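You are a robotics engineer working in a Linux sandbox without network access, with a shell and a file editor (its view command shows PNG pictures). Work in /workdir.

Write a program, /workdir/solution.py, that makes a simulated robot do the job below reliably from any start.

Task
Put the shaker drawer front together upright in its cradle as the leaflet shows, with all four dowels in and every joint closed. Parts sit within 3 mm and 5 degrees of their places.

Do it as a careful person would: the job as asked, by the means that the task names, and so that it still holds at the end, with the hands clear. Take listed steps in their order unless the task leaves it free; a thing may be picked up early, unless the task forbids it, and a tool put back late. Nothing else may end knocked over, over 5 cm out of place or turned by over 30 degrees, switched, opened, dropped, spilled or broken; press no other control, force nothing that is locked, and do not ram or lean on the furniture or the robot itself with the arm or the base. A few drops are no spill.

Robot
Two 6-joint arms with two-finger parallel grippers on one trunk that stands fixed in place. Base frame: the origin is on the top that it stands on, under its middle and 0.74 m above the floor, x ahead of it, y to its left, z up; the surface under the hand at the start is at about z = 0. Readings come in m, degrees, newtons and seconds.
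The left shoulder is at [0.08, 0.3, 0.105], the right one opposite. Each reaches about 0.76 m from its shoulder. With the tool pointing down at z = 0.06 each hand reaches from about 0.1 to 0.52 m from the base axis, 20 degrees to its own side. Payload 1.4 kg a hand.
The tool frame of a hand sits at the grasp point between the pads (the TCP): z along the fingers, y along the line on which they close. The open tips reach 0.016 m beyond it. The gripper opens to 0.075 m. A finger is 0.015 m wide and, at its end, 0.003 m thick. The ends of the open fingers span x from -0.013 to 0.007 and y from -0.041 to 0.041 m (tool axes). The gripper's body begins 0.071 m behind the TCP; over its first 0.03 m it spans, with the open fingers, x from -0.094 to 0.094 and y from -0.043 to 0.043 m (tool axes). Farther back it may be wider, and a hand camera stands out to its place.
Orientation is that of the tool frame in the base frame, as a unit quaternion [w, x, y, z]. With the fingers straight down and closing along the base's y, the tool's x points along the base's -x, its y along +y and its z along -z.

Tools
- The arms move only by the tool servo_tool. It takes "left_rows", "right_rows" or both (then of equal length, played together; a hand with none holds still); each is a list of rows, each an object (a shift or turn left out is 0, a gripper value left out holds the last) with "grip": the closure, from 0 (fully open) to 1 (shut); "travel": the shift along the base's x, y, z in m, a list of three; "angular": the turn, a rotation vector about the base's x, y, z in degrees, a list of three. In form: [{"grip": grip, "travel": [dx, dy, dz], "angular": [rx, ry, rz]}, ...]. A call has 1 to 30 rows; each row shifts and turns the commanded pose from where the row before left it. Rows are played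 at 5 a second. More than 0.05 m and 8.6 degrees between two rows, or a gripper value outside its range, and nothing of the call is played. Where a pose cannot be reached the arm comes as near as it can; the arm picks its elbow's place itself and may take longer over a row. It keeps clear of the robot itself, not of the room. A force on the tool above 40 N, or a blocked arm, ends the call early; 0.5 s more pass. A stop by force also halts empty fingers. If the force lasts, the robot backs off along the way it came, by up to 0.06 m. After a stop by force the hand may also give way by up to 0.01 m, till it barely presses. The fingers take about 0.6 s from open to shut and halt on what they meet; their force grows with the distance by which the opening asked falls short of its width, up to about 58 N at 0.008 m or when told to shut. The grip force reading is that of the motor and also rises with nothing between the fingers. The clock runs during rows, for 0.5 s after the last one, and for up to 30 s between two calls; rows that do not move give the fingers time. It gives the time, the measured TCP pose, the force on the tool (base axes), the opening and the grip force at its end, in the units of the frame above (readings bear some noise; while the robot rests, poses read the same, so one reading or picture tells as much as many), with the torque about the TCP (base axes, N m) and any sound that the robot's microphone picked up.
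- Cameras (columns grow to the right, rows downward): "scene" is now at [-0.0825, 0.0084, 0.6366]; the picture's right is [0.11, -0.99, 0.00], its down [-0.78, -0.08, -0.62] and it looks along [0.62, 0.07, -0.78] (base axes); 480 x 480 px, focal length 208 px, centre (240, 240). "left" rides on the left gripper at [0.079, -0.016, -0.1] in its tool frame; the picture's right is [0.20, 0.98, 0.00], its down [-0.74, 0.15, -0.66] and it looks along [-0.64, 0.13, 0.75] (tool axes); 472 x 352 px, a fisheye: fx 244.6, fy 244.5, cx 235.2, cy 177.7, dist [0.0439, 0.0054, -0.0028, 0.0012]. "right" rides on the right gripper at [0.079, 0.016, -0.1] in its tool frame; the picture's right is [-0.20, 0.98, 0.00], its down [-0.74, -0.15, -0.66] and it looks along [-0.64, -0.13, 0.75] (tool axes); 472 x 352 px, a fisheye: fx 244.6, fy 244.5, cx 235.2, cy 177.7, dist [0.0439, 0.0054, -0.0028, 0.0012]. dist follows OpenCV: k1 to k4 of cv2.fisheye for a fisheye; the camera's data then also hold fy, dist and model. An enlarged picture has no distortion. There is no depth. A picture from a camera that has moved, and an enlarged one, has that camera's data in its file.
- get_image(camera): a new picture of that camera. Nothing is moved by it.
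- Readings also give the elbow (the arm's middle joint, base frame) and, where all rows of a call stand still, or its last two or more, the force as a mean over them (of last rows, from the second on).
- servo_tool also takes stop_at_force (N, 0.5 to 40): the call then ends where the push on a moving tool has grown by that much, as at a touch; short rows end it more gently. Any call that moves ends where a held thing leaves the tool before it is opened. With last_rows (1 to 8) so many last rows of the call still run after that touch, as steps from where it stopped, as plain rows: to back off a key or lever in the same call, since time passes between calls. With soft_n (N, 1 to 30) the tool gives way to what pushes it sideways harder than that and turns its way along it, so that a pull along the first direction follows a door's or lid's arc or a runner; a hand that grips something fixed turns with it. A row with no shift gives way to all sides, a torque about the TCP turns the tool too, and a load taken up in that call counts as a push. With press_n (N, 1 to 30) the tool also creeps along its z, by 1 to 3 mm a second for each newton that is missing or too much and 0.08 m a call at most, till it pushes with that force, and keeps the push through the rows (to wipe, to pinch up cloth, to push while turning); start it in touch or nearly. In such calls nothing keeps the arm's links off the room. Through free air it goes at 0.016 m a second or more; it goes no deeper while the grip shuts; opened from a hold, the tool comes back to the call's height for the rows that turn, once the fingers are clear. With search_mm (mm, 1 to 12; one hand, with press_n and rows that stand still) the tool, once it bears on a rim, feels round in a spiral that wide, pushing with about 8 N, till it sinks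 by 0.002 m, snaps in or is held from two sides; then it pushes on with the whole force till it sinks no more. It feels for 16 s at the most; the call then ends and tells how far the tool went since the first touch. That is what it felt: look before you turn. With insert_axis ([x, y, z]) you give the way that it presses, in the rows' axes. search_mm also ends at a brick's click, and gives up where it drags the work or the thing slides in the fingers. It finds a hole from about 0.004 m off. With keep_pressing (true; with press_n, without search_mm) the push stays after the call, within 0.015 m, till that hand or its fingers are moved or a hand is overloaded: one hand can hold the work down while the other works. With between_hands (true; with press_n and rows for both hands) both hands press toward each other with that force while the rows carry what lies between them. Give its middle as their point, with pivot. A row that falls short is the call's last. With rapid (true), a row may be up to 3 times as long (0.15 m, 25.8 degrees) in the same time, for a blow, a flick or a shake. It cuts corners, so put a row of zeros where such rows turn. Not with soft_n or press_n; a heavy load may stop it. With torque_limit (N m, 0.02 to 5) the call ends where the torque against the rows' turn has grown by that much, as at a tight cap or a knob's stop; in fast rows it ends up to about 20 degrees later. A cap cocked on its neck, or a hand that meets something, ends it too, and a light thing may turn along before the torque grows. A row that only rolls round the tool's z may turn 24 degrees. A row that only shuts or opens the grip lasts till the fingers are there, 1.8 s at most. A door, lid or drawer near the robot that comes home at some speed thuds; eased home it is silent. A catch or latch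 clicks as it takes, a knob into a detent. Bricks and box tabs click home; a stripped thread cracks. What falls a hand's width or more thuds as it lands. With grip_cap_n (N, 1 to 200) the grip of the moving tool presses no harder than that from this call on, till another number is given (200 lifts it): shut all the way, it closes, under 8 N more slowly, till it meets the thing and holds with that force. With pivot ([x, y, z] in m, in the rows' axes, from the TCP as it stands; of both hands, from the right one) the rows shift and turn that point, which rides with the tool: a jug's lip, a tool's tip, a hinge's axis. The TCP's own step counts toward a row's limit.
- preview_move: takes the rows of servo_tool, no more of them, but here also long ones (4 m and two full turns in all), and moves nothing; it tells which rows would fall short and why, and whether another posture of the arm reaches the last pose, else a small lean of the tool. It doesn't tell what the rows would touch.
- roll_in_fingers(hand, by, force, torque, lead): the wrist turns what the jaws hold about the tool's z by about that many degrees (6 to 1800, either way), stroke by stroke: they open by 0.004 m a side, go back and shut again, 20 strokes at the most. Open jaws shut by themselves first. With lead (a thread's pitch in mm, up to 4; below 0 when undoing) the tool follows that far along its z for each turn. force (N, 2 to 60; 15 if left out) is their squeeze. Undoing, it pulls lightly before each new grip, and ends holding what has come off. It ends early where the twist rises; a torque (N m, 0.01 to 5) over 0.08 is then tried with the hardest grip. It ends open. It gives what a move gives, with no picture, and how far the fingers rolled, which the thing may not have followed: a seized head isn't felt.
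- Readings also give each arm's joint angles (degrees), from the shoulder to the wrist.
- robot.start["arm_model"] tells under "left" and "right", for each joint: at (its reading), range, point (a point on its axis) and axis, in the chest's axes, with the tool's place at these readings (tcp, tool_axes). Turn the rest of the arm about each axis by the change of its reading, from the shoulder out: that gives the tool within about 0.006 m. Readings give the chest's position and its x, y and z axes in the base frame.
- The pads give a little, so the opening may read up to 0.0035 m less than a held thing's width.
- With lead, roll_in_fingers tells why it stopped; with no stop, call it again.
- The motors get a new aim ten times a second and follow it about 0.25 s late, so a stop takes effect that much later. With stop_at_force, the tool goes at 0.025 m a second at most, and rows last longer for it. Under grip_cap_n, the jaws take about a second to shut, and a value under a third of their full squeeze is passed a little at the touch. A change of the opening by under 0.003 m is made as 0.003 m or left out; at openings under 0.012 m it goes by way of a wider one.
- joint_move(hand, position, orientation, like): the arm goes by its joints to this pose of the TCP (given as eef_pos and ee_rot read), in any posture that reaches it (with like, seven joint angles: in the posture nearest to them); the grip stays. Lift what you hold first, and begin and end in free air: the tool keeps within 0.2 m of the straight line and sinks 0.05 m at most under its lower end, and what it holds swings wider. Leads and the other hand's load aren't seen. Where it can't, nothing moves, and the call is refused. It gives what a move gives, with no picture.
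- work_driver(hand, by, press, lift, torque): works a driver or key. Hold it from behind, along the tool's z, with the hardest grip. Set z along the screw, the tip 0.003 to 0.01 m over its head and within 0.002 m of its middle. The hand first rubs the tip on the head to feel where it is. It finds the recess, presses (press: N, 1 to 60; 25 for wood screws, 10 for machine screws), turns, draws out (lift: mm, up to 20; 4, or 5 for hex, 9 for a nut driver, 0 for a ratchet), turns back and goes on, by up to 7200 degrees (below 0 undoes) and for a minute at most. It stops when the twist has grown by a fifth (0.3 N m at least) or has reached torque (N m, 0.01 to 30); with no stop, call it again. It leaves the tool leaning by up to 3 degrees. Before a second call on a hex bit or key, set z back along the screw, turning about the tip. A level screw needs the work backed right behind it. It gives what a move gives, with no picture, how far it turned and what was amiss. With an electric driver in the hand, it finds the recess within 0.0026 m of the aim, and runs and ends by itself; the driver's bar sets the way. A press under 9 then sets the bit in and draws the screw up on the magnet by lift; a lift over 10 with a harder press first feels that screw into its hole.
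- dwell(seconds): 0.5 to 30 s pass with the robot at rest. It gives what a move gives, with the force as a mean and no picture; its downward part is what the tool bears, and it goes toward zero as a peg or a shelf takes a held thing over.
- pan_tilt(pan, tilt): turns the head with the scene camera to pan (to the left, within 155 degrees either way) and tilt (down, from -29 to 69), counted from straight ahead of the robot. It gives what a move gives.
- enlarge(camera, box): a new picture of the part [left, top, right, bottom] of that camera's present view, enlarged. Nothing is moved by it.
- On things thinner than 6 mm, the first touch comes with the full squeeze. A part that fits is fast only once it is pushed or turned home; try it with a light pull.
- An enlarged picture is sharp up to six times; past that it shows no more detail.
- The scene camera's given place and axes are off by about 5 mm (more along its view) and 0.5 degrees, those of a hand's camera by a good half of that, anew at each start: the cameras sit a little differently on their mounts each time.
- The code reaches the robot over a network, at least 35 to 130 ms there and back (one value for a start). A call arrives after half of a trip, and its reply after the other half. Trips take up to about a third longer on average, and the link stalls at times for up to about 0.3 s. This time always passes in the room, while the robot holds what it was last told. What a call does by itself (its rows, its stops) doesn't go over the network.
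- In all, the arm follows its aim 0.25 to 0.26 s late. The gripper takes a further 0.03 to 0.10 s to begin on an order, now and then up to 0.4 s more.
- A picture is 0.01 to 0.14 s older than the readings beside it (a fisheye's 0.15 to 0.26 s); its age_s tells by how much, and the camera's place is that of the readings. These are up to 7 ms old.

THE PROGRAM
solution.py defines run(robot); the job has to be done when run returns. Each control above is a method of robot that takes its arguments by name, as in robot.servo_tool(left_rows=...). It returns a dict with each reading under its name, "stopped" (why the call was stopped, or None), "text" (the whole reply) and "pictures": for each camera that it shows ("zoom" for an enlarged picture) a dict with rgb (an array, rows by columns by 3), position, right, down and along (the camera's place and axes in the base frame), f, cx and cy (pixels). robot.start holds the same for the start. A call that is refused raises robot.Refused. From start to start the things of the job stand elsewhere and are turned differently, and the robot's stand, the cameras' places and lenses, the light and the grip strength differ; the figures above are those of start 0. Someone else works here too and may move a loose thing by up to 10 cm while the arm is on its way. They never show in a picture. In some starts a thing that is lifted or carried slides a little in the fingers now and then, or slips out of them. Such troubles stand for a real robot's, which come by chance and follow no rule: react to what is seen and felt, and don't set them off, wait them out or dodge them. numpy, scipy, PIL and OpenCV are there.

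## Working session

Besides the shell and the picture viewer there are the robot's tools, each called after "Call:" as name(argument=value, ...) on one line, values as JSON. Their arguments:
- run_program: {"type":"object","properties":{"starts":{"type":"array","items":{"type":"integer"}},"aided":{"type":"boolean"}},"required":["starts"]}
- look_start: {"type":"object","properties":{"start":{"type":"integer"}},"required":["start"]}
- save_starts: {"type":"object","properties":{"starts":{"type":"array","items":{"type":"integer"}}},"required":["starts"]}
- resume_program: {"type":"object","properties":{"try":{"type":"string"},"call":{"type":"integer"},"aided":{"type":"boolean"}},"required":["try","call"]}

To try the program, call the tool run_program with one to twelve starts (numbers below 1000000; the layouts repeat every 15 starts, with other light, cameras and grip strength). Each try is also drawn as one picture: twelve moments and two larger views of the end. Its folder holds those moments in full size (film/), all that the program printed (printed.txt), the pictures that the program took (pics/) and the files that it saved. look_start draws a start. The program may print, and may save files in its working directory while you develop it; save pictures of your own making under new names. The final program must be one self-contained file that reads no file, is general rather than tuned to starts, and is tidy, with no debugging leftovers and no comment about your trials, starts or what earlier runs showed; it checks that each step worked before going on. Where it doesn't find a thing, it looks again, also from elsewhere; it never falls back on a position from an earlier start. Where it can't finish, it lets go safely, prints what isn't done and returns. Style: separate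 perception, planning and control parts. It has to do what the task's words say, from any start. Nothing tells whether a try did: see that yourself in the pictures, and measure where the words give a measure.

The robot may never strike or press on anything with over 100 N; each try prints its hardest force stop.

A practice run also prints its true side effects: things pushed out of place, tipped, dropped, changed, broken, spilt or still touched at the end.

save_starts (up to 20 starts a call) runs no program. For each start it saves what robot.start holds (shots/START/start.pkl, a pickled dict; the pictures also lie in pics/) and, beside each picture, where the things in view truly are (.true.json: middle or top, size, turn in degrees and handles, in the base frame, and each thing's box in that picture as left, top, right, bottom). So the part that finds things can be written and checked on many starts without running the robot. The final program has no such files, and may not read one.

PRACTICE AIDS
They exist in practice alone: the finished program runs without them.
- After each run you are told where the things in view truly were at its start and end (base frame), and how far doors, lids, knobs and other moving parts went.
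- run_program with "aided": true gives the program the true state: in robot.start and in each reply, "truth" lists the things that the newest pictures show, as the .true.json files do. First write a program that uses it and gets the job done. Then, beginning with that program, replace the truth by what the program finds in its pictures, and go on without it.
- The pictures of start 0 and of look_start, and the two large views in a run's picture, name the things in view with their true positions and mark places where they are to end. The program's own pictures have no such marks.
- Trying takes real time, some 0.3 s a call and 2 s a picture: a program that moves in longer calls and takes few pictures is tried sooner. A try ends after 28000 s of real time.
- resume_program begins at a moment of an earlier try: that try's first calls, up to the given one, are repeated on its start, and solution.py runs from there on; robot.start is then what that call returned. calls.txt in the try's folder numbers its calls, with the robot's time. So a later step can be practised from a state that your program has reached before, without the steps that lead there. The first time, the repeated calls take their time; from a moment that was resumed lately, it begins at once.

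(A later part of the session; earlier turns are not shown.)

```bash
cd /workdir && cat src/d_world.py; cat dev/harness.py dev/sol_main.py
```

```text
from c_search import *
# ======================================================================================
# Perception: what is known of where everything is
# ======================================================================================

HALF_X, HALF_Y, HALF_Z = turn(x=math.pi), turn(y=math.pi), turn(z=math.pi)
CONTENTS = {STILE_HOLDER: [("stile", STILE, shift(-0.085, 0, 0.064)), ("muntin", MUNTIN, shift(0, 0, 0.064)),
                           ("stile", STILE, shift(0.085, 0, 0.064) @ HALF_Z)],
            PANEL_HOLDER: [("panel", PANEL, shift(0, e * 0.042, 0.0604)) for e in SIDES],
            DOWEL_HOLDER: [("dowel", DOWEL, shift(x * MM, 0, 0.025)) for x in (-60, -20, 20, 60)]}
LOOK_ALIKES = {RAIL: HALF_X, STILE: HALF_Z}  # turns that move nothing but the groove
WELL_SEEN, UNSEEN = 0.5, 0.25  # shares of an outline that are found where a thing is there, and where it is gone
ENOUGH_POINTS = 12  # of an outline, to tell the one from the other

# How far a part in the work may be from its place, along and about its own axes, in mm and degrees.
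PLAY = {RAIL: (0.8, 0.4, 20, 0.3, 3, 0.15), STILE: (0.7, 0.5, 20, 0.3, 0.5, 1), MUNTIN: (30, 0.5, 20, 0.3, 0.5, 2),
        PANEL: (3, 0.5, 100, 0.4, 3, 0.3), DOWEL: (0.8, 0.6, 20, 1, 1, 5)}
DOWEL_ROOM = 2 * MM  # by which a dowel goes deeper than half its length


class Placement(Frame):
    """A frame with the belief of how it stands on a base frame or, without one, in the world.

    `slack` is the uncertainty that comes on top from one look to the next, and `doubt` is how far the
    frame may be off when the pictures speak against the belief. Both are given in the frame's own axes."""

    def __init__(self, relative, covariance, slack, base=None, doubt=np.zeros((6, 6))):
        self.relative, self.covariance, self.slack, self.base, self.doubt = relative, covariance, slack, base, doubt
        self.predict()

    def ride(self):
        self.T = self.relative if self.base is None else self.base.T @ self.relative

    def predict(self):
        if self.base is not None:
            self.base.predict()
        self.ride()
        return self.T

    def tie(self):
        return Tie(self, self.covariance + self.slack, self.base, self.relative)

    def confined(self, relative):
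        """The nearest pose that the frame can have."""
        return relative

    def put(self, T):
        self.relative = self.confined(T if self.base is None else inverse(self.base.T) @ T)
        self.ride()

    def learn(self, fit):
        self.covariance = fit.covariance(self, self.base)
        self.put(self.T)

    def move_to(self, relative):
        self.relative, self.covariance = relative, self.covariance + 0.1 * self.doubt
        self.ride()

    def redefine(self, change):
        """Puts the frame at `change` in its former axes, as for a turn that leaves a part looking the same."""
        self.relative = self.relative @ change
        self.covariance, self.slack, self.doubt = seen_from(change, self.covariance, self.slack, self.doubt)
        self.ride()


class Seating(Placement):
    """The placement of a part in the work, whose joints leave it little play."""

    def __init__(self, relative, nominal, play, base):
        self.nominal, self.play = nominal, np.array(play) * STEP_UNITS
        covariance = np.diag(np.minimum(self.play, (2.5, 1, 0.6, 1, 0.5, 1) * STEP_UNITS) ** 2)
        doubt = np.diag(np.minimum(self.play, (8, 1, play[2] / 3, 1, 1.5, 1) * STEP_UNITS) ** 2)
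        super().__init__(self.confined(relative, 1.0), covariance, 0.02 * covariance, base, doubt)

    def confined(self, relative, leeway=2.0):
        T = nudged(self.nominal, np.clip(step_between(self.nominal, relative), -leeway * self.play, leeway * self.play))
        T[2, 3] = max(T[2, 3], self.nominal[2, 3] - DOWEL_ROOM)
        return T


def seen_from(T, *covariances):
    """Covariances of a frame, put into the axes of a frame that rides on it at T."""
    return [carried(T) @ covariance @ carried(T).T for covariance in covariances]


class ToolPlacement(Placement):
    """Where a tool truly is for given joint readings: a Kalman filter over the errors of the arm.

    Its state is an offset and a give under load for each joint, a shift of the arm's foot, and a
    further error of each joint that changes as the arm moves."""

    STEADY = np.r_[np.array([1.2, 1.2, 1.2, 2, 2, 2]) * DEG, np.array([0, 0.15, 0.2, 0.8, 0.8, 0.8]) * DEG,
                   np.array([7, 7, 3]) * MM]
    USUAL_GIVE = 0.07 * DEG  # of shoulder and elbow, for each N m
    WANDER = np.array([0.25, 0.25, 0.3, 0.5, 0.5, 0.5]) * DEG

    def __init__(self, chain, q):
        self.nominal, self.chain, self.q, self.base = chain, copy.copy(chain), q, None
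        self.state, self.errors = np.zeros(21), np.diag(np.r_[self.STEADY, self.WANDER] ** 2)
        self.state[7:9], self.push = self.USUAL_GIVE, 0.0
        self.predict()

    def _mixing(self, q):
        load = self.chain.weight_torques(q) + self.chain.force_torques(q, self.push * UP)
        return np.hstack([np.eye(6), np.diag(load), np.zeros((6, 3)), np.eye(6)])

    def joint_errors(self, q):
        return self._mixing(q) @ self.state

    def pose_at(self, q):
        return self.chain.forward(q + self.joint_errors(q))

    def readings_for(self, posture):
        """The joint readings at which the arm truly has this posture."""
        return posture - self.joint_errors(posture - self.joint_errors(posture))

    def moved_to(self, q):
        kept = np.r_[np.ones(15), np.full(6, math.exp(-np.linalg.norm(q - self.q) / (60 * DEG)))]
        self.state, self.q = self.state * kept, q
        self.errors = self.errors * np.outer(kept, kept) + np.diag(np.r_[self.STEADY, self.WANDER] ** 2 * (1 - kept ** 2))
        self.loosen(0.15)

    def loosen(self, share):
        """Allows for a change in the arm that its readings do not show, as from a load or a push."""
        now = np.diag(self.errors)[15:]
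        self.errors[15:, 15:] += np.diag((share * self.WANDER) ** 2 * np.maximum(1 - now / (2 * self.WANDER) ** 2, 0))

    def predict(self):
        self.T = self.pose_at(self.q)
        return self.T

    def _slope(self):
        H = self.chain.jacobian(self.q + self.joint_errors(self.q)) @ self._mixing(self.q)
        H[:3, 12:15] = self.T[:3, :3].T
        return H

    def tie(self):
        H = self._slope()
        return Tie(self, H @ self.errors @ H.T + spread(0.05, 0.02), None, self.pose_at(self.q))

    def learn(self, fit):
        H = self._slope()
        expected = H @ self.errors @ H.T + spread(0.05, 0.02)
        gain = self.errors @ H.T @ np.linalg.inv(expected)
        for _ in range(2):
            self.state = self.state + gain @ step_between(self.pose_at(self.q), self.T)
            self.chain.base = self.nominal.base + self.state[12:15]
        self.errors = self.errors - gain @ (expected - fit.covariance(self)) @ gain.T
        off = self.joint_errors(self.q)
        self.chain.low, self.chain.high = self.nominal.low + np.maximum(off, 0), self.nominal.high + np.minimum(off, 0)


class Thing(Body):
    """A body of the job. `support` is the thing or arm that it rests in, or None for the table.

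    `seen` is the share of its outline that the last telling pictures bore out, and `home` is where it was found."""

    def __init__(self, name, shape):
        super().__init__(name, shape, None)
        self.support, self.home, self.seen = None, None, 1.0

    def stand(self, T):
        covariance, slack, doubt = seen_from(pose(T[:3, :3]), spread((10, 10, 0.2), (0.2, 0.2, 5)),
                                             spread((0.2, 0.2, 0), (0, 0, 0.05)), spread((8, 8, 0), (0, 0, 4)))
        lengthwise = spread((35 if self.shape is RAIL else 0, 0, 0), 0)
        self.frame, self.support = Placement(T, covariance, slack, None, doubt + lengthwise), None

    def rest_in(self, holder, relative):
        self.frame = Placement(relative, spread((0.7, 0.5, 0.3), (1.5, 1.0, 1.0)), spread(0.1, 0.15), holder.frame,
                               spread((2, 2, 5), 2.5))
        self.support = holder

    def sit_in(self, cradle, nominal):
        self.frame = Seating(inverse(cradle.T) @ self.frame.predict(), nominal, PLAY[self.shape], cradle.frame)
        self.support = cradle

    def ride_on(self, arm):
        """The fingers centre a part and square it up. It can still slide along their pads and turn between them."""
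        relative = inverse(arm.T) @ self.T
        closing = relative[1, :3]
        squared = closing * [1, 1, 0] if self.shape is DOWEL else closing * (np.abs(closing) == np.abs(closing).max())
        relative = pose(rotation(np.cross(relative[:3, :3] @ unit(squared), [0, 1, 0]))) @ relative
        relative[1, 3] = 0.0
        covariance, slack, doubt = seen_from(relative, spread((1.2, 0.3, 1.2), (0.5, 2, 0.5)),
                                             spread((0.2, 0.04, 0.2), (0.08, 0.3, 0.08)),
                                             spread((8, 0.1, 9), (0.2, 6, 0.2)))
        self.frame, self.support = Placement(relative, covariance, slack, arm.tool, doubt), arm


class World:
    """The things of the job."""

    def __init__(self):
        self.leaflet, self.cradle = Thing("leaflet", LEAFLET), Thing("cradle", CRADLE)
        self.holders = [Thing(name, shape) for name, shape in (
            ("stile holder", STILE_HOLDER), ("panel holder", PANEL_HOLDER), ("dowel holder", DOWEL_HOLDER))]
        self.parts = [Thing("rail", RAIL) for _ in range(2)]
        for holder in self.holders:
            for name, shape, _ in CONTENTS[holder.shape]:
                self.parts.append(Thing(name, shape))
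                self.parts[-1].support = holder
        self.everything = [self.leaflet, self.cradle] + self.parts[:2] + self.holders + self.parts[2:]
        self.table, self.table_top = None, None

    def set_table(self, bounds):
        self.table = bounds
        self.table_top = Body("table", Shape([box(*bounds.T / MM, (-20, 0), "table")]), Frame(np.eye(4)))

    def things(self):
        """The things whose place is known, each with its pose brought up to date."""
        known = [thing for thing in self.everything if thing.frame is not None]
        for thing in known:
            if isinstance(thing.support, Thing):
                thing.frame.base = thing.support.frame
            thing.frame.predict()
        return known

    def contents(self, holder):
        return [part for part in self.parts if part.support is holder]

    def misplaced(self):
        """The things that the pictures do not show where they should be, but for those that go with another."""
        gone = [thing for thing in self.everything if thing.support is None and (not thing.frame or thing.seen < WELL_SEEN)]
        return gone + [part for part in self.parts
                       if isinstance(part.support, Thing) and part.support not in gone and part.seen < UNSEEN]


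class Sighting:
    """Brings the beliefs into line with pictures that were all taken while nothing moved."""

    def __init__(self, world, robot_bodies, pictures):
        self.things, self.pictures, self.last = world.things(), list(pictures), None
        self.scene = self.things + robot_bodies + [world.table_top]
        for picture in self.pictures:
            picture.frame.predict()

    def fit(self, bodies, reaches):
        views = [(picture, [body for body in bodies if shows(picture, body)]) for picture in self.pictures]
        frames = [picture.frame for picture in self.pictures] + [body.frame for _, shown in views for body in shown]
        for frame in frames:
            if frame.base is not None and frame.base not in frames:
                frames.append(frame.base)
        self.last = Fit(views, self.scene, [frame.tie() for frame in dict.fromkeys(frames)]).run(reaches)
        for thing in self.things:
            if thing.frame not in frames:
                thing.frame.ride()

    def doubtful(self):
        """The things that the pictures should show clearly, and do not show where the last fit has them."""
        supports = [(thing, *self.last.support(thing)) for thing in self.things]
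        return [thing for thing, share, count in supports if count >= ENOUGH_POINTS and share < WELL_SEEN]

    def try_poses(self, thing, poses, looseness, margin, reaches=(6, 3, 2)):
        """Moves the thing to the best of these poses, each refined by a fit, if the pictures bear that one
        out better by `margin` than the pose that the thing is believed to have. Tells whether they did."""
        frame, believed, results = thing.frame, thing.frame.relative, []
        frame.ride()
        for T, extra in [(frame.T, 0.0)] + [(T, looseness) for T in poses]:
            frame.put(T)
            tie = Tie(frame, frame.covariance + frame.slack + extra, frame.base)
            fit = Fit([(picture, [thing]) for picture in self.pictures], self.scene, [tie]).run(reaches)
            results.append((fit.evidence(), frame.T))
        evidence, T = max(results[1:], key=lambda result: result[0])
        is_better = evidence > results[0][0] + margin + 0.05 * abs(evidence)
        if is_better:
            frame.put(T)
            frame.covariance = frame.covariance + looseness
        else:
            frame.relative, frame.T = believed, results[0][1]
        for other in self.things:
            if other.support is thing:
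                other.frame.ride()
        return is_better

    def search_near(self, thing):
        """Looks for a thing all around its believed pose, in ever closer samples. Tells whether it had moved."""
        frame, random = thing.frame, np.random.default_rng(0)
        frame.ride()
        outlines = [o for o in (Outline(picture, thing, self.scene, 10.0) for picture in self.pictures) if len(o.points)]
        if not outlines:
            return False
        along_axes = np.diag(np.sqrt(np.diag(frame.doubt)))[:3]
        steps, straight = np.zeros((1, 6)), (np.linspace(-3, 3, 140)[:, None, None] * along_axes).reshape(-1, 6)
        for scale, count in ((1.0, 1300), (0.3, 600), (0.1, 300)):
            offsets = scale * random.multivariate_normal(np.zeros(6), frame.doubt, count)
            steps = np.vstack([steps, steps[random.integers(len(steps), size=count)] + offsets]
                              + [steps[0] + straight] * (scale > 0.1))
            poses = np.tile(np.eye(4), (len(steps), 1, 1))
            poses[:, :3, :3], poses[:, :3, 3] = Rotation.from_rotvec(steps[:, 3:]).as_matrix(), steps[:, :3]
            oddness = (steps @ np.linalg.pinv(frame.doubt) * steps).sum(1)
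            best = np.argsort(0.5 * oddness - sum(outline.merits(frame.T @ poses) for outline in outlines))[:12]
            steps, poses = steps[best], frame.T @ poses[best]
        return self.try_poses(thing, poses[::5], 0.1 * frame.doubt, 8)

    def settle(self, extra_bodies=()):
        """Searches for the things that do not fit, leaves out those that still do not, and learns from the rest."""
        bodies = self.things + list(extra_bodies)
        suspects = self.doubtful()
        if suspects:
            self.fit([body for body in bodies if body not in suspects], (4, 2))
            for thing in suspects:
                self.search_near(thing)
            self.fit(bodies, (4, 3, 2))
            suspects = self.doubtful()
        for thing in self.things:
            share, count = self.last.support(thing)
            if count >= ENOUGH_POINTS:
                thing.seen = share
        if suspects:
            self.fit([body for body in bodies if body not in suspects], (3, 2))
        self.accept()

    def accept(self):
        for frame in self.last.frames:
            frame.learn(self.last)


def shows(picture, body):
    """Whether a body lies in a picture, at least in part, and large enough to be measured."""
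    local = transform(inverse(picture.frame.T) @ body.T, body.shape.skin(0.03))
    pixels = picture.pixels(local[local[:, 2] > 0.02])
    return picture.contains(pixels).sum() > 0 and np.ptp(pixels, axis=0).max() > 14
"""dev only: counts calls, saves states for resuming, draws the fits"""
import sys,os,io,json,pickle,time,glob,traceback,importlib
sys.path[:0]=['/workdir/dev','/workdir/src','/workdir']
import numpy as np, cv2
import i_job as J, d_world as W, a_geometry as A, h_eyes as E, g_arms as GA
from viz import draw
from mont import mont
np.set_printoptions(precision=1,suppress=True,linewidth=200)
SHAPES={n:v for m in (A,J) for n,v in vars(m).items() if isinstance(v,A.Shape)}
NAMES={id(v):n for n,v in SHAPES.items()}
class Robot:
    def __init__(s,robot,n=0): s.r=robot; s.n=n; s.start=robot.start; s.Refused=getattr(robot,'Refused',Exception); s.log=[]; s.last=None; s.pics=0
    def __getattr__(s,name):
        if name.startswith('_'): raise AttributeError(name)
        def f(**kw):
            r=getattr(s.r,name)(**kw); s.n+=1; s.pics+=name in ('get_image','enlarge')
            s.log.append((s.n,name,kw,{k:v for k,v in r.items() if k!='pictures'}))
            if 'clock' in r: s.last=r
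            if r.get('stopped'): print(f'  [{s.n}] STOP',r['stopped'])
            snd=[l for l in r.get('text','').split('\n') if 'sound' in l or 'heard' in l]
            if snd: print(f'  [{s.n}]',snd)
            return r
        return f
class P(pickle.Pickler):
    def persistent_id(s,o):
        if isinstance(o,Robot): return 'robot'
        if isinstance(o,A.Shape): return NAMES.get(id(o))
class U(pickle.Unpickler):
    def persistent_load(s,k): return s.robot if k=='robot' else SHAPES[k]
def dump(o,f):
    with open(f,'wb') as h: P(h).dump(o)
def load(f,robot=None):
    u=U(open(f,'rb')); u.robot=robot; return u.load()
CUR={}
def mark(name):
    r=CUR['robot']; dump(CUR['job'],f'state_{r.n}.pkl'); print(f'@{r.n} {name}')
def wrap(cls,name,before=None,after=None):
    f=getattr(cls,name)
    def g(self,*a,**k):
        if before: before(self,*a,**k)
        r=f(self,*a,**k)
        if after: after(self,r,*a,**k)
        return r
    setattr(cls,name,g)
U6=A.STEP_UNITS; MM=A.MM; DEG=A.DEG
def say(f,tag,gate):
    print(tag,(f.offsets(gate)/MM).ravel(),'h',f.planner.heights(f.slot,f.part)/MM,'lean',A.step_between(f.planner.seat(f.slot),f.part.T)[3:]/DEG,'F',f.arm.force)
def offs(job,slot):
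    job.world.things(); return A.step_between(job.world.cradle.T@slot.nominal,slot.part.T)/U6
def install(robot,cfg):
    CUR['robot']=robot; os.makedirs('fits',exist_ok=True); CUR['cal']=[]
    acc=W.Sighting.accept; os.makedirs('looks',exist_ok=True)
    def save(self,arm,*a,**k): dump((CUR['job'],arm,a,k,CUR["robot"].pics),f'looks/{CUR["robot"].n:04d}.pkl')
    if not cfg.get('replay'):
        wrap(E.Eyes,'look',save); wrap(E.Eyes,'survey',lambda s:save(s,None))
        wrap(J.Job,'take_stock',lambda s:mark('stock'),lambda s,r:print('stock',' '.join(f'{sl.name[-5:]}{offs(s,sl)}' for sl in [x for x in s.slots if x.part][-3:])))
    def accept(self):
        fit=self.last; s=''
        for fr in fit.frames:
            if isinstance(fr,W.ToolPlacement):
                d=A.step_between(fr.pose_at(fr.q),fr.T); s+=f' tool {np.linalg.norm(d[:3])*1000:.1f}mm {np.degrees(np.linalg.norm(d[3:])):.2f}°'
        acc(self); s+=''.join(f' ?{t.name}:{t.seen:.2f}' for t in self.things if t.seen<W.WELL_SEEN)
        bodies=list(dict.fromkeys(o.body for o in fit.outlines))
        s+=' | '+' '.join(f'{b.name[:3]}{"*" if isinstance(getattr(b,"support",0),GA.Arm) else ""}:{fit.support(b)[0]:.2f}/{fit.support(b)[1]}' for b in bodies if fit.support(b)[1]>8)
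        if cfg.get('verbose',1): print(f'  [{CUR["robot"].n}] fit'+s)
        ims=[draw(p,fit.outlines,1.5 if p.width<600 else 1 if p.width<1000 else .5,f'{CUR["robot"].n}') for p,_ in fit.views]
        mont(ims,f'fits/{CUR["robot"].n:04d}.jpg',min(len(ims),3))
    W.Sighting.accept=accept
    sn=W.Sighting.search_near
    def search_near(self,t):
        b=t.frame.relative; r=sn(self,t); d=A.step_between(b,t.frame.relative)/U6
        if r and np.abs(d).max()>1: print('  moved',t.name,d)
        return r
    W.Sighting.search_near=search_near
    wrap(E.Eyes,'search',None,lambda s,r,c,p,sought:sought and print('search',c,[t.name for t in sought],'not found',[t.name for t in r]))
    F=J.Fitting
    wrap(F,'look',None,lambda s,r,g:say(s,'look',g)); wrap(F,'steer',None,lambda s,r,g,*a:say(s,'steer',g)); wrap(F,'rise',None,lambda s,r,g,h,p:say(s,'up' if h>0 else 'down',g))
    wrap(F,'hop',lambda s,g,a:print('hop',s.slot.gates.index(g),g.tries)); wrap(F,'finish',lambda s:print(f'@{CUR["robot"].n} entered'),lambda s,r:print('left',offs(CUR['job'],s.slot)))
    wrap(F,'lowest',None,lambda s,r:print('lowest',r))
    wrap(GA.Arm,'bear_down',None,lambda s,r,p,f,*a:f>1 and print(f'push {f} F',s.force,'off',(s.T[:3,3]-p[-1][:3,3])/MM)); wrap(GA.Arm,'rock',lambda *a:print('rock'))
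    wrap(GA.Arm,'shut',None,lambda s,r:print('shut',s.opening,s.force))
    wrap(J.Planner,'pick',None,lambda s,r,sl,p:r and print('==',sl.name,r[1].hand,round(r[0],2),r[3].T[:3,3]/MM,round(A.lean(r[3].T)/DEG),r[3].width))
    wrap(J.Planner,'pressing',None,lambda s,r,*a:print('press',r and (r[0].hand,round(180-A.lean(r[1])/DEG),r[2]/MM)))
    wrap(J.Job,'press',None,lambda s,r,sl:print('pressed',offs(s,sl),s.planner.heights(sl,sl.part)/MM))
    wrap(J.Hands,'hand_over',lambda s,g,c:print(f'@{CUR["robot"].n} hand over from',g.hand))
    wrap(J.Hands,'slide',lambda s,h,T:print('slide',A.step_between(h.T,T)/U6),lambda s,r,h,T:print('slid',A.step_between(h.home,h.T)/U6))
    wrap(J.Hands,'look_around',lambda s,l:l and print('look around',[t.name for t in l]))
def migrate(job): return job
def session(raw,body):
    cfg=json.load(open('/workdir/dev/cfg.json')); t=time.time()
    if cfg.get('resume') and raw.start.get('clock')!=0:
        n=int(cfg['resume'].split('_')[-1][:-4]); robot=Robot(raw,n); job=load(cfg['resume'],robot); fresh=False; migrate(job)
    else:
        robot=Robot(raw); job=J.Job(robot); fresh=True
    CUR['job']=job; install(robot,cfg)
    try: body(job,fresh,cfg)
    except Exception: print(traceback.format_exc()[-1200:])
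    finally:
        pickle.dump((robot.log,CUR['cal']),open('log.pkl','wb')); mark('end'); print(f'{time.time()-t:.0f} s real')
import sys; sys.path[:0]=['/workdir/dev','/workdir/src']
import harness as H
def body(job,fresh,cfg):
    if fresh: job.hands.raise_arms()
    job.work(); job.wind_up()
    print('RESULT',list(job.faults()),'setbacks',job.setbacks,'mendings',[s.mendings for s in job.slots],'tries',[[g.tries for g in s.gates] for s in job.slots])
def run(robot): H.session(robot,body)
```

```bash
cd /workdir && grep -n -i -E "setback|fitting|not home|RESULT|done" runs/024_start37/printed.txt | head -60; tail -30 runs/024_start37/printed.txt | cut -c1-220
```

```text
6:Fitting the bottom rail.
35:Fitting the first lower dowel.
62:Fitting the second lower dowel.
92:Fitting the first stile.
123:Fitting the second stile.
149:Fitting the muntin.
219:The muntin is not home yet.
223:Setback: the muntin does not show where it was.
227:The muntin is not home yet.
244:Fitting the first panel.
299:Fitting the second panel.
310:Setback: there is no free way for the right arm.
312:Setback: there is no free way for the right arm.
314:Setback: there is no free way for the right arm.
316:Setback: there is no free way for the right arm.
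318:Setback: there is no free way for the right arm.
320:Setback: there is no free way for the right arm.
322:Setback: there is no free way for the right arm.
324:Setback: there is no free way for the right arm.
326:Setback: there is no free way for the right arm.
328:Setback: there is no free way for the right arm.
330:Setback: there is no free way for the right arm.
332:Setback: there is no free way for the right arm.
334:Setback: there is no free way for the right arm.
337:RESULT ['the second panel is not in', 'the first upper dowel is not in', 'the second upper dowel is not in', 'the top rail is not in'] setbacks 14 mendings [0, 0, 0, 0, 0, 2, 0, 0, 0, 0, 0] tries [[1], [1], [1], [1], [1], [4], [1, 1], [0, 0], [0], [0], [0]]
Setback: there is no free way for the right arm.
@647 stock
Setback: there is no free way for the right arm.
@649 stock
Setback: there is no free way for the right arm.
@651 stock
Setback: there is no free way for the right arm.
@653 stock
Setback: there is no free way for the right arm.
@655 stock
Setback: there is no free way for the right arm.
@657 stock
Setback: there is no free way for the right arm.
@659 stock
Setback: there is no free way for the right arm.
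@661 stock
Setback: there is no free way for the right arm.
@663 stock
Setback: there is no free way for the right arm.
@665 stock
Setback: there is no free way for the right arm.
@667 stock
Setback: there is no free way for the right arm.
@669 stock
Setback: there is no free way for the right arm.
  [673] fit tool 5.6mm 1.09° ?panel:0.45 | cra:0.83/11 sti:0.96/24
push 2.0 F [-0.5  0.8  1.7] off [-0.9  0.9  0.2]
RESULT ['the second panel is not in', 'the first upper dowel is not in', 'the second upper dowel is not in', 'the top rail is not in'] setbacks 14 mendings [0, 0, 0, 0, 0, 2, 0, 0, 0, 0, 0] tries [[1], [1], [1], [1], [1]
@680 end
1984 s real
```

```bash
cd /workdir && sed -n 140,312p runs/024_start37/printed.txt | cut -c1-200; ls runs/024_start37 dev
```

```text
@283 entered
push 3 F [-0.5 -0.7  3.7] off [-0.8 -0.3  0.2]
  [287] fit tool 0.8mm 0.17° | lea:0.55/54 cra:0.93/84 rai:0.94/89 pan:0.95/19 dow:0.96/23 sti*:0.80/143
look [ -0.2  -0.1 -17.3] h [0.6 0.6] lean [-0.2 -0.   0. ] F [-0.5 -0.7  3.7]
  [293] fit tool 0.8mm 0.11° | lea:0.82/55 pan:0.95/20 dow:0.95/20 sti:0.82/159 pan:0.81/15 dow:0.82/10 cra:0.89/75 rai:0.95/36 rai:0.98/50
left [ 0.1  0.7  0.2 -0.2  0.1  0.1]
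@293 stock
  [303] fit | lea:0.83/180 cra:0.97/291 rai:0.97/96 rai:0.99/214 sti:0.93/45 pan:0.96/22 dow:0.98/45 sti:0.66/79 mun:0.83/23 sti:0.97/73 pan:0.85/26 pan:0.97/37
stock dowel[ 0.2 -0.6 -1.1 -0.1  0.2  0.5] stile[-0.4 -0.4 -0.3  0.1 -0.   0.4] stile[ 0.1  0.7  0.2 -0.2  0.1  0.2]
Fitting the muntin.
== muntin right 2.16 [ 0.  0. 30.] 125 0.04
  [307] fit tool 1.6mm 0.70° | mun:0.77/46 sti:0.99/82
  [310] fit tool 0.7mm 0.25° | sti:0.96/26 mun:0.98/57
shut 0.039 [1.2 1.1 0. ]
  [317] fit tool 1.0mm 0.27° | sti:0.97/34 mun*:0.92/35
  [321] fit tool 4.1mm 0.44° | lea:0.91/44 cra:0.89/86 rai:0.99/76 sti:0.71/20 mun*:0.54/228 sti:0.85/12 rai:0.85/19
  [325] fit tool 3.9mm 0.89° | lea:0.76/36 cra:0.88/81 rai:0.87/76 sti:0.64/24 mun*:0.75/222 rai:0.88/23
look [-1.2  2.  14.4] h [22.7 22.5] lean [ 0.6  0.4 -0.4] F [ 0.8 -0.5  0.8]
hop 0 0
steer [0.3 0.4 9.2] h [17.4 17.4] lean [ 0.3 -0.  -0.2] F [1.3 1.7 1. ]
steer [-1.1 -1.3  6.6] h [14.8 14.8] lean [0.  0.  0.2] F [-0.5 -1.5  0.7]
steer [ 0.1 -0.3  3.5] h [11.7 11.7] lean [ 0.   0.  -0.1] F [-1.6  0.  -0.2]
  [331] fit tool 1.6mm 0.24° | lea:0.73/40 cra:0.83/81 rai:0.89/84 sti:0.68/24 mun*:0.82/153 rai:0.88/25
look [-1.4 -0.1  3.6] h [11.8 11.8] lean [-0.6 -0.   0.2] F [-1.6  0.  -0.2]
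steer [-0.3  0.   3.4] h [11.6 11.6] lean [ 0.1 -0.1  0.2] F [ 1.8 -0.4  1.1]
  [336] fit tool 1.0mm 0.31° | lea:0.79/38 cra:0.83/77 rai:0.79/84 sti:0.77/25 mun*:0.81/153 rai:0.85/25
look [0.6 0.4 3.3] h [11.3 11.4] lean [ 0.1 -0.1 -0.1] F [ 1.8 -0.4  1.1]
steer [0.4 0.3 2. ] h [10.1 10.1] lean [ 0.1 -0.2 -0. ] F [ 0.5 -0.2 -0.1]
  [344] fit tool 2.1mm 0.85° | lea:0.75/39 cra:0.80/79 rai:0.59/94 sti:0.73/25 mun*:0.84/144 rai:0.89/35
look [ 2.  -0.9  0.2] h [8.1 8.5] lean [-0.2 -0.8  0.4] F [ 0.5 -0.2 -0.1]
down [ 0.9  1.4 -1. ] h [6.9 7.3] lean [ 0.3 -0.6  0.4] F [1.2 0.4 1.1]
down [-0.   2.7 -2.8] h [5.2 5.5] lean [ 0.7 -0.5  0.3] F [ 0.7 -0.3  1.2]
  [349] fit tool 2.1mm 0.61° | lea:0.84/37 cra:0.82/75 rai:0.97/85 sti:0.74/22 mun*:0.82/148 rai:0.92/35
look [-1.1  4.4 -1. ] h [7. 7.] lean [ 1.1 -0.   0. ] F [ 0.7 -0.3  1.2]
hop 0 1
up [-1.7  4.8  7. ] h [14.9 15. ] lean [ 1.1 -0.2  0.1] F [-0.1 -0.7 -1.5]
steer [-0.1 -0.4  2.5] h [10.5 10.4] lean [0.2 0.1 0.1] F [-0.1 -0.5 -0.3]
  [359] fit tool 1.8mm 0.75° | lea:0.72/42 cra:0.84/79 rai:0.65/94 sti:0.73/25 mun*:0.84/144 rai:0.89/35
look [ 1.8 -1.7  1.3] h [9.1 9.4] lean [-0.3 -0.5  0.5] F [-0.1 -0.5 -0.3]
steer [-0.4 -0.4  1.8] h [9.7 9.8] lean [-0.1 -0.1  0.3] F [-0.5 -0.5 -0.1]
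  [367] fit tool 1.7mm 0.60° | lea:0.82/37 cra:0.84/78 rai:0.96/78 sti:0.76/24 mun*:0.78/152 rai:0.92/35
look [-1.7  0.3  3.4] h [11.4 11.1] lean [0.2 0.5 0.2] F [-0.5 -0.5 -0.1]
steer [0.2 0.3 3.6] h [11.4 11.4] lean [ 0.2  0.1 -0. ] F [ 0.2 -0.8 -1.4]
  [373] fit tool 1.1mm 0.06° | lea:0.82/37 cra:0.81/79 rai:0.96/90 sti:0.76/24 mun*:0.82/168 rai:0.88/25
look [1.3 0.6 3.9] h [11.7 11.7] lean [ 0.2 -0.  -0.1] F [ 0.2 -0.8 -1.4]
down [0.5 2.6 0.9] h [8.7 8.6] lean [1.  0.2 0. ] F [ 0.5 -1.4  1.6]
  [377] fit tool 0.4mm 0.07° | lea:0.79/37 cra:0.83/76 rai:0.96/73 sti:0.71/23 mun*:0.81/150 rai:0.92/35
look [0.8 2.7 0.9] h [8.7 8.6] lean [0.9 0.2 0. ] F [ 0.5 -1.4  1.6]
hop 0 2
up [1.2 2.9 7.6] h [15.3 15.3] lean [0.8 0.  0.2] F [ 0.8  0.9 -1.8]
steer [ 0.1 -0.4  2.4] h [10.2 10. ] lean [-0.2  0.2 -0.1] F [-1.5 -1.  -1.2]
  [387] fit tool 0.6mm 0.19° | lea:0.80/39 cra:0.82/79 rai:0.96/74 sti:0.77/25 mun*:0.83/150 rai:0.92/35
look [-0.4 -0.4  2.9] h [10.6 10.5] lean [-0.1  0.2  0.1] F [-1.5 -1.  -1.2]
down [-1.7  2.5  0.9] h [8.6 8.4] lean [0.7 0.3 0.1] F [ 1.3 -0.4  1.6]
  [391] fit tool 0.7mm 0.07° | lea:0.84/36 cra:0.85/80 rai:0.96/71 sti:0.77/25 mun*:0.80/150 rai:0.89/35
look [-0.9  2.6  1. ] h [8.7 8.6] lean [0.6 0.3 0.1] F [ 1.3 -0.4  1.6]
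hop 0 3
up [-1.5  3.8  8.9] h [16.6 16.5] lean [0.9 0.2 0.2] F [ 0.1 -0.7 -2. ]
steer [0.2 1.9 7.4] h [15. 15.] lean [0.3 0.1 0. ] F [-0.3  0.6 -0.3]
steer [-0.1  0.6  1.7] h [9.3 9.3] lean [-0.1  0.  -0.2] F [-0.9 -0.5 -0.3]
  [402] fit tool 0.1mm 0.07° | lea:0.80/39 cra:0.83/83 rai:0.94/68 sti:0.77/25 mun*:0.83/150 rai:0.92/35
look [-0.2  0.7  1.7] h [9.4 9.4] lean [ 0.   0.1 -0.1] F [-0.9 -0.5 -0.3]
down [-0.5  2.8 -2.4] h [5.2 5.2] lean [ 0.3  0.1 -0.1] F [0.4 0.1 0.5]
down [-0.7  2.7 -4.8] h [2.8 2.8] lean [ 0.3  0.1 -0.1] F [ 0.1 -0.2  1.1]
@404 entered
push 3 F [ 1.2 -0.2  3.6] off [1.5 0.6 1.2]
  [408] fit tool 1.1mm 0.20° | lea:0.91/34 cra:0.82/79 rai:0.75/87 sti:0.72/24 mun*:0.81/133 rai:0.92/35
look [-0.4  3.2 -6.2] h [1.5 1.4] lean [ 0.5  0.1 -0.2] F [ 1.2 -0.2  3.6]
push 7 F [1.  1.2 5.7] off [2.3 0.1 1.3]
  [412] fit tool 0.2mm 0.07° | lea:0.92/35 cra:0.85/77 rai:0.77/86 sti:0.75/23 mun*:0.81/133 rai:0.92/35
look [-0.4  3.2 -6.2] h [1.5 1.4] lean [ 0.5  0.2 -0.2] F [1.  1.2 5.7]
  [416] fit tool 0.3mm 0.05° | lea:0.94/34 cra:0.84/78 rai:0.76/83 sti:0.71/23 mun*:0.84/133 sti:0.80/9 rai:0.89/35
look [-0.3  3.2 -6.2] h [1.4 1.4] lean [ 0.4 -0.  -0. ] F [1.6 0.9 0.4]
  moved muntin [-0.9 -0.2  2.  -0.  -0.  -1.5]
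  [421] fit tool 1.8mm 0.41° | lea:0.83/45 cra:0.93/97 rai:0.93/45 sti:0.75/23 mun:0.55/142 sti:0.90/9 rai:0.91/42
left [-0.5  0.7  2.8  0.4 -0.  -1.6]
@421 stock
  [431] fit | lea:0.82/158 cra:0.98/288 rai:0.96/96 rai:0.96/131 sti:0.96/49 pan:0.95/21 dow:0.98/45 sti:0.67/84 mun:0.48/110 sti:0.99/72 pan:0.89/26 pan:0.95/37
stock stile[-0.3 -0.5 -0.6  0.4 -0.5 -0. ] stile[ 0.5  1.   0.9 -0.5  0.2  0.3] untin[-0.4  1.   3.6 -0.2  0.2 -0.7]
The muntin is not home yet.
  moved muntin [-3.1 -0.8 -5.3  0.  -0.3  0.1]
  [435] fit tool 3.4mm 0.26° | lea:0.89/108 cra:0.92/145 rai:0.99/68 sti:0.92/12 dow:0.82/10 sti:0.84/36 mun:0.54/68 sti:0.93/43 pan:0.92/12 rai:0.81/25
  [438] fit tool 1.6mm 0.27° ?muntin:0.34 | lea:0.86/73 cra:0.81/116 rai:0.98/65 dow:0.90/9 sti:0.95/21 sti:0.94/33 pan:0.82/10
Setback: the muntin does not show where it was.
@440 stock
  [450] fit ?muntin:0.38 | lea:0.87/155 cra:0.97/291 rai:0.97/96 rai:0.97/115 sti:0.92/49 pan:0.96/22 dow:0.98/42 sti:0.70/83 sti:0.99/72 pan:0.85/26 pan:0.95/37
stock stile[-0.4 -0.5 -0.4  0.2 -0.3 -0. ] stile[ 0.3  1.   0.5 -0.5  0.3  0.2] untin[-3.6 -0.1 -1.2 -0.1 -0.1 -0.2]
The muntin is not home yet.
  [454] fit tool 3.2mm 0.13° | lea:0.90/110 cra:0.91/157 rai:0.97/74 sti:0.92/12 dow:0.80/9 sti:0.79/41 mun:0.54/68 sti:0.96/44 pan:0.85/12 rai:0.92/35
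  [457] fit tool 0.9mm 0.19° ?muntin:0.38 | lea:0.87/74 cra:0.84/110 rai:0.98/64 dow:0.90/9 sti:0.96/22 sti:0.94/32 pan:0.82/10
shut 0.039 [1.5 0.4 1.3]
@462 entered
push 3 F [-0.2  0.9  2.5] off [ 0.1  3.  -0.8]
  [466] fit tool 0.8mm 0.13° | lea:0.83/97 cra:0.88/177 rai:0.98/93 sti:0.81/36 mun*:0.82/84 sti:0.95/38 rai:0.91/42
look [-4.5 -0.3 -7.8] h [ 0.  -0.3] lean [ 0.   0.7 -0.2] F [-0.2  0.9  2.5]
  [470] fit tool 0.1mm 0.10° | lea:0.84/101 cra:0.89/176 rai:0.98/96 sti:0.77/34 mun*:0.80/84 sti:0.95/38 rai:0.88/42
look [-1.8 -0.1 -7.9] h [-0.1 -0.3] lean [0.1 0.4 0.1] F [1.7 1.5 1.9]
  [476] fit tool 0.4mm 0.06° | lea:0.80/102 cra:0.90/190 rai:0.99/111 sti:0.78/35 mun*:0.81/85 sti:0.97/38 rai:0.91/42
look [-0.2  0.5 -5.1] h [2.8 2.6] lean [ 0.3  0.4 -0.1] F [-0.9  0.5 -2.3]
  [481] fit tool 1.6mm 0.11° | lea:0.89/109 cra:0.76/202 rai:0.99/116 dow:0.90/9 sti:0.78/40 mun:0.54/99 sti:0.98/46 pan:0.92/11 rai:0.90/41
left [ 0.1 -0.7  0.6  0.5 -0.   0. ]
@481 stock
  [491] fit ?muntin:0.37 | lea:0.85/155 cra:0.98/291 rai:0.97/96 rai:0.98/136 sti:0.92/49 pan:0.95/21 dow:0.97/39 sti:0.65/80 sti:0.99/72 pan:0.85/26 pan:0.95/37
stock stile[-0.4 -0.7 -0.3  0.1 -0.2 -0. ] stile[-0.1  0.8  0.1 -0.3  0.2  0.1] untin[ 0.1 -0.7  0.6  0.5 -0.   0. ]
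Fitting the first panel.
== first panel right 8.21 [0. 0. 6.] 155 0.0058
  [495] fit tool 4.1mm 1.06° ?muntin:0.37 | rai:0.92/12 pan:0.97/28 dow:0.97/35 pan:0.82/38 pan:0.96/48 dow:0.77/12 lea:0.97/33 cra:0.96/47 rai:0.92/12 sti:0.98/47
  [498] fit tool 0.7mm 0.45° ?muntin:0.37 | rai:0.95/20 pan:0.99/109 dow:0.97/35 pan:0.99/79 pan:0.92/25 dow:0.63/18 dow:0.93/14
shut 0.0051 [-0.4 -1.2  0.4]
  [506] fit tool 0.6mm 0.51° ?muntin:0.37 | rai:0.94/15 pan:0.94/16 dow:0.98/44 pan*:0.95/43 pan:0.90/20 dow:0.81/20 dow:0.92/12
@506 hand over from right
  moved panel [-2.7  0.   3.1  0.1 -0.3 -0. ]
  [509] fit tool 2.6mm 0.98° ?muntin:0.37 | sti:0.90/9 pan*:0.88/15
  [513] fit tool 7.8mm 1.74° tool 1.3mm 0.03° | lea:0.96/26 cra:0.84/60 rai:0.90/9 rai:0.88/25 sti:0.55/39 mun:0.64/43 pan*:0.82/44
  [516] fit tool 1.0mm 0.34° tool 0.5mm 0.05° | lea:0.90/9 cra:0.90/115 rai:0.89/56 rai:0.93/26 pan:0.95/18 dow:0.94/32 sti:0.65/22 mun:0.81/20 sti:0.67/14 pan*:0.75/64 dow:0.91/22 dow:0.84/18
shut 0.0051 [-0.1 -0.2  0. ]
  [525] fit tool 2.5mm 0.38° | cra:0.84/18 rai:0.90/29 rai:0.92/12 sti:0.62/33 mun:0.78/17 pan*:0.86/36
  [529] fit tool 4.3mm 0.68° | lea:0.89/91 cra:0.97/37 rai:0.94/15 rai:0.96/44 pan:0.87/14 dow:0.78/44 mun:0.56/65 sti:0.97/32 pan*:0.57/139 pan:0.92/23 dow:0.86/20 dow:0.94/16 sti:0.51/36
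  [533] fit tool 0.5mm 0.17° | lea:0.99/81 cra:0.92/60 rai:0.97/37 rai:0.94/78 pan:0.91/10 dow:0.75/47 mun:0.60/51 sti:0.80/24 pan*:0.55/162 dow:0.83/17 dow:0.95/18 sti:0.57/45
look [-0.2 -0.7 10.7] h [127.1 110.8] lean [-1.   8.1 -0. ] F [ 2.4 -3.3  1.9]
hop 0 0
steer [-0.3 -1.3  6.5] h [121.8 106.4] lean [-0.6  7.6  0. ] F [ 2.9 -3.   1.5]
steer [-0.5 -0.4  2.7] h [117.3 102.7] lean [-0.3  7.2 -0. ] F [-0.2 -0.6 -1.7]
  [542] fit tool 1.0mm 0.13° | lea:0.99/66 cra:0.74/38 rai:0.97/38 rai:0.96/81 pan:0.91/10 dow:0.74/45 mun:0.55/46 sti:0.87/22 pan*:0.59/164 dow:0.88/15 dow:0.95/18 sti:0.62/46
look [-1.1  0.7  2.9] h [117.6 102.8] lean [-0.2  7.3  0.1] F [-0.2 -0.6 -1.7]
steer [-0.   0.   4.2] h [118.7 104.2] lean [0.1 7.2 0. ] F [ 2.5 -2.1  0.6]
  [550] fit tool 1.0mm 0.07° | lea:0.98/64 cra:0.83/41 rai:0.97/38 rai:0.99/80 pan:0.82/10 dow:0.73/43 mun:0.60/49 sti:0.92/24 pan*:0.60/162 dow:0.94/15 dow:0.95/18 sti:0.62/46
look [-0.9  0.8  4.3] h [118.8 104.2] lean [0.  7.2 0.1] F [ 2.5 -2.1  0.6]
steer [ 0.4 -0.   1.1] h [115.6 101.1] lean [-0.1  7.2 -0. ] F [ 1.6 -0.8  1.6]
  [558] fit tool 0.5mm 0.13° | lea:0.98/56 cra:0.79/33 rai:0.97/39 rai:0.99/82 pan:0.91/10 dow:0.74/42 mun:0.55/46 sti:0.91/22 pan*:0.58/167 dow:0.88/15 dow:0.95/18 sti:0.62/47
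look [0.  0.3 0.8] h [115.5 100.8] lean [-0.1  7.3 -0. ] F [ 1.6 -0.8  1.6]
down [ -0.9  -0.5 -10.3] h [105.3  89.8] lean [-0.4  7.7 -0.2] F [ 1.6 -1.5  0.2]
  [562] fit tool 0.3mm 0.11° | lea:0.98/55 cra:0.91/22 rai:0.97/39 rai:0.99/87 pan:0.83/11 dow:0.76/44 sti:0.72/56 mun:0.57/48 sti:0.92/24 pan*:0.55/154 dow:0.83/17 dow:0.95/19
look [ -1.1  -0.3 -10.1] h [105.5  89.9] lean [-0.3  7.7 -0.1] F [ 1.6 -1.5  0.2]
hop 1 0
steer [1.6 0.7 8.1] h [105.2  92.4] lean [0.2 6.3 0.1] F [ 2.8 -2.9  1. ]
steer [-0.3  0.1  4.1] h [101.7  91.3] lean [0.2 5.1 0.2] F [ 2.5 -2.6  1.6]
steer [-0.   0.1  4.5] h [102.2  93.2] lean [0.1 4.5 0.1] F [-1.5  0.5 -2.2]
  [572] fit tool 0.8mm 0.27° | lea:0.96/66 cra:0.93/80 rai:0.93/14 rai:0.99/85 dow:0.81/30 sti:0.73/103 mun:0.52/41 sti:0.92/12 pan*:0.58/111 dow:0.80/9 dow:0.90/9
look [ 0.4 -0.6  4.8] h [102.3  92.9] lean [ 0.1  4.6 -0.2] F [-1.5  0.5 -2.2]
steer [0.  0.1 1.6] h [99.1 90.1] lean [ 0.   4.4 -0.2] F [ 1.4 -2.3 -0.5]
  [579] fit tool 0.3mm 0.11° | lea:0.98/62 cra:0.95/80 rai:0.93/14 rai:0.99/84 dow:0.81/30 sti:0.75/101 mun:0.59/50 sti:0.93/14 pan*:0.62/110 dow:0.90/9
look [0.1 0.1 1.3] h [98.8 90. ] lean [ 0.   4.3 -0.3] F [ 1.4 -2.3 -0.5]
down [-0.2  0.3 -5.9] h [92.2 88.4] lean [-0.1  1.9 -0.1] F [ 1.5 -1.3 -0.2]
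  [583] fit tool 0.3mm 0.20° | lea:0.98/57 cra:0.91/73 rai:0.91/10 rai:0.98/86 pan:0.70/9 dow:0.82/27 sti:0.66/118 mun:0.55/37 sti:0.92/12 pan*:0.66/92 dow:0.90/9 dow:0.80/9
look [-0.1  0.4 -5.7] h [92.4 88.4] lean [-0.   2.  -0.2] F [ 1.5 -1.3 -0.2]
@583 entered
lowest 0.03
  [587] fit tool 1.2mm 0.09° | lea:0.97/34 cra:0.93/148 rai:0.91/10 rai:0.97/62 dow:0.94/15 sti:0.66/100 mun:0.56/38 pan*:0.92/51 dow:0.93/13
look [-1.9 -0.2 56.5] h [65.6 64.9] lean [-0.5  0.3  0.4] F [ 1.5 -2.7  0.1]
  [591] fit tool 0.8mm 0.13° | lea:0.95/20 cra:0.95/175 rai:0.94/16 rai:0.93/59 dow:0.89/18 sti:0.69/82 mun:0.54/38 pan*:0.92/50 dow:0.85/19
look [-2.  -0.2 37.7] h [46.4 46.6] lean [ 0.1 -0.1  0.4] F [ 0.  -1.   1.2]
  [595] fit tool 0.3mm 0.03° | lea:0.90/20 cra:0.95/193 rai:0.95/18 rai:0.96/54 dow:0.95/20 sti:0.87/60 mun:0.50/37 pan*:0.98/45 dow:0.85/12
look [-2.  -0.1 24.5] h [33.2 33.2] lean [ 0.1 -0.   0.3] F [-0.4  0.1  1.7]
  [600] fit tool 0.8mm 0.24° | lea:0.95/21 cra:0.96/125 rai:0.91/22 rai:0.92/47 dow:0.90/9 sti:0.72/73 mun:0.56/42 pan:0.82/10
left [ 0.4  0.1 -0.6 -0.1 -0.1  0. ]
@600 stock
  [610] fit | lea:0.88/110 cra:0.97/296 rai:0.95/96 rai:0.98/108 sti:0.94/49 pan:0.96/27 dow:0.98/43 sti:0.77/80 mun:0.50/106 sti:0.96/74 pan:0.95/38
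stock stile[-0.2  0.7 -0.  -0.2  0.2 -0. ] untin[ 0.6 -0.6 -0.2  0.2 -0.1  0.3] panel[ 0.4  0.1 -0.7 -0.2 -0.1  0. ]
Fitting the second panel.
== second panel right 14.93 [ 0.  0. 42.] 120 0.0058
  [614] fit tool 1.6mm 0.51° | pan:0.90/9 dow:0.94/16 pan:0.71/13 lea:0.97/33 cra:0.91/34 rai:0.94/16 sti:0.86/36
  [617] fit tool 0.5mm 0.31° | pan:0.97/29 dow:0.94/15 pan:0.70/26
shut 0.0051 [-3.3  0.6  0.5]
  [626] fit tool 0.5mm 0.27° | pan:0.97/31 dow:0.94/16 pan*:0.84/18
@626 hand over from right
  [629] fit tool 1.7mm 0.60° | 
  [633] fit tool 2.4mm 0.45° tool 0.6mm 0.17° | rai:0.86/13 mun:0.36/10 pan*:0.93/53 cra:0.93/83 rai:0.55/10 sti:0.71/51
  [636] fit tool 1.5mm 0.24° tool 0.2mm 0.05° | pan*:0.57/13
shut 0.0051 [ 1.5 -0.6  0.5]
Setback: there is no free way for the right arm.
@647 stock
Setback: there is no free way for the right arm.
dev:
__pycache__
a_geometry_old.py
an.py
c_edges_old.py
cal1.pkl
cal1.py
cal2.pkl
cal2.py
cal3.pkl
cal3.py
cal4.py
cfg.json
data.py
ex.py
exp014.py
feas.py
feas2.py
feas3.py
feas4.py
feas5.py
feas6.py
fing.py
fing2.py
harness.py
inhand.py
jobs
lg.py
maps.py
munt.py
prof.py
replay.py
rp.py
search.pkl
shapes0.py
sol_main.py
sol_survey.py
sub.py
surveys.py
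t.py
t_search.py
t_survey.py
viz.py

runs/024_start37:
calls.txt
film
film.png
fits
log.pkl
looks
pics
printed.txt
solution.py
state_117.pkl
state_179.pkl
state_2.pkl
state_244.pkl
state_293.pkl
state_421.pkl
state_440.pkl
state_481.pkl
state_60.pkl
state_600.pkl
state_647.pkl
state_649.pkl
state_651.pkl
state_653.pkl
state_655.pkl
state_657.pkl
state_659.pkl
state_661.pkl
state_663.pkl
state_665.pkl
state_667.pkl
state_669.pkl
state_680.pkl
```

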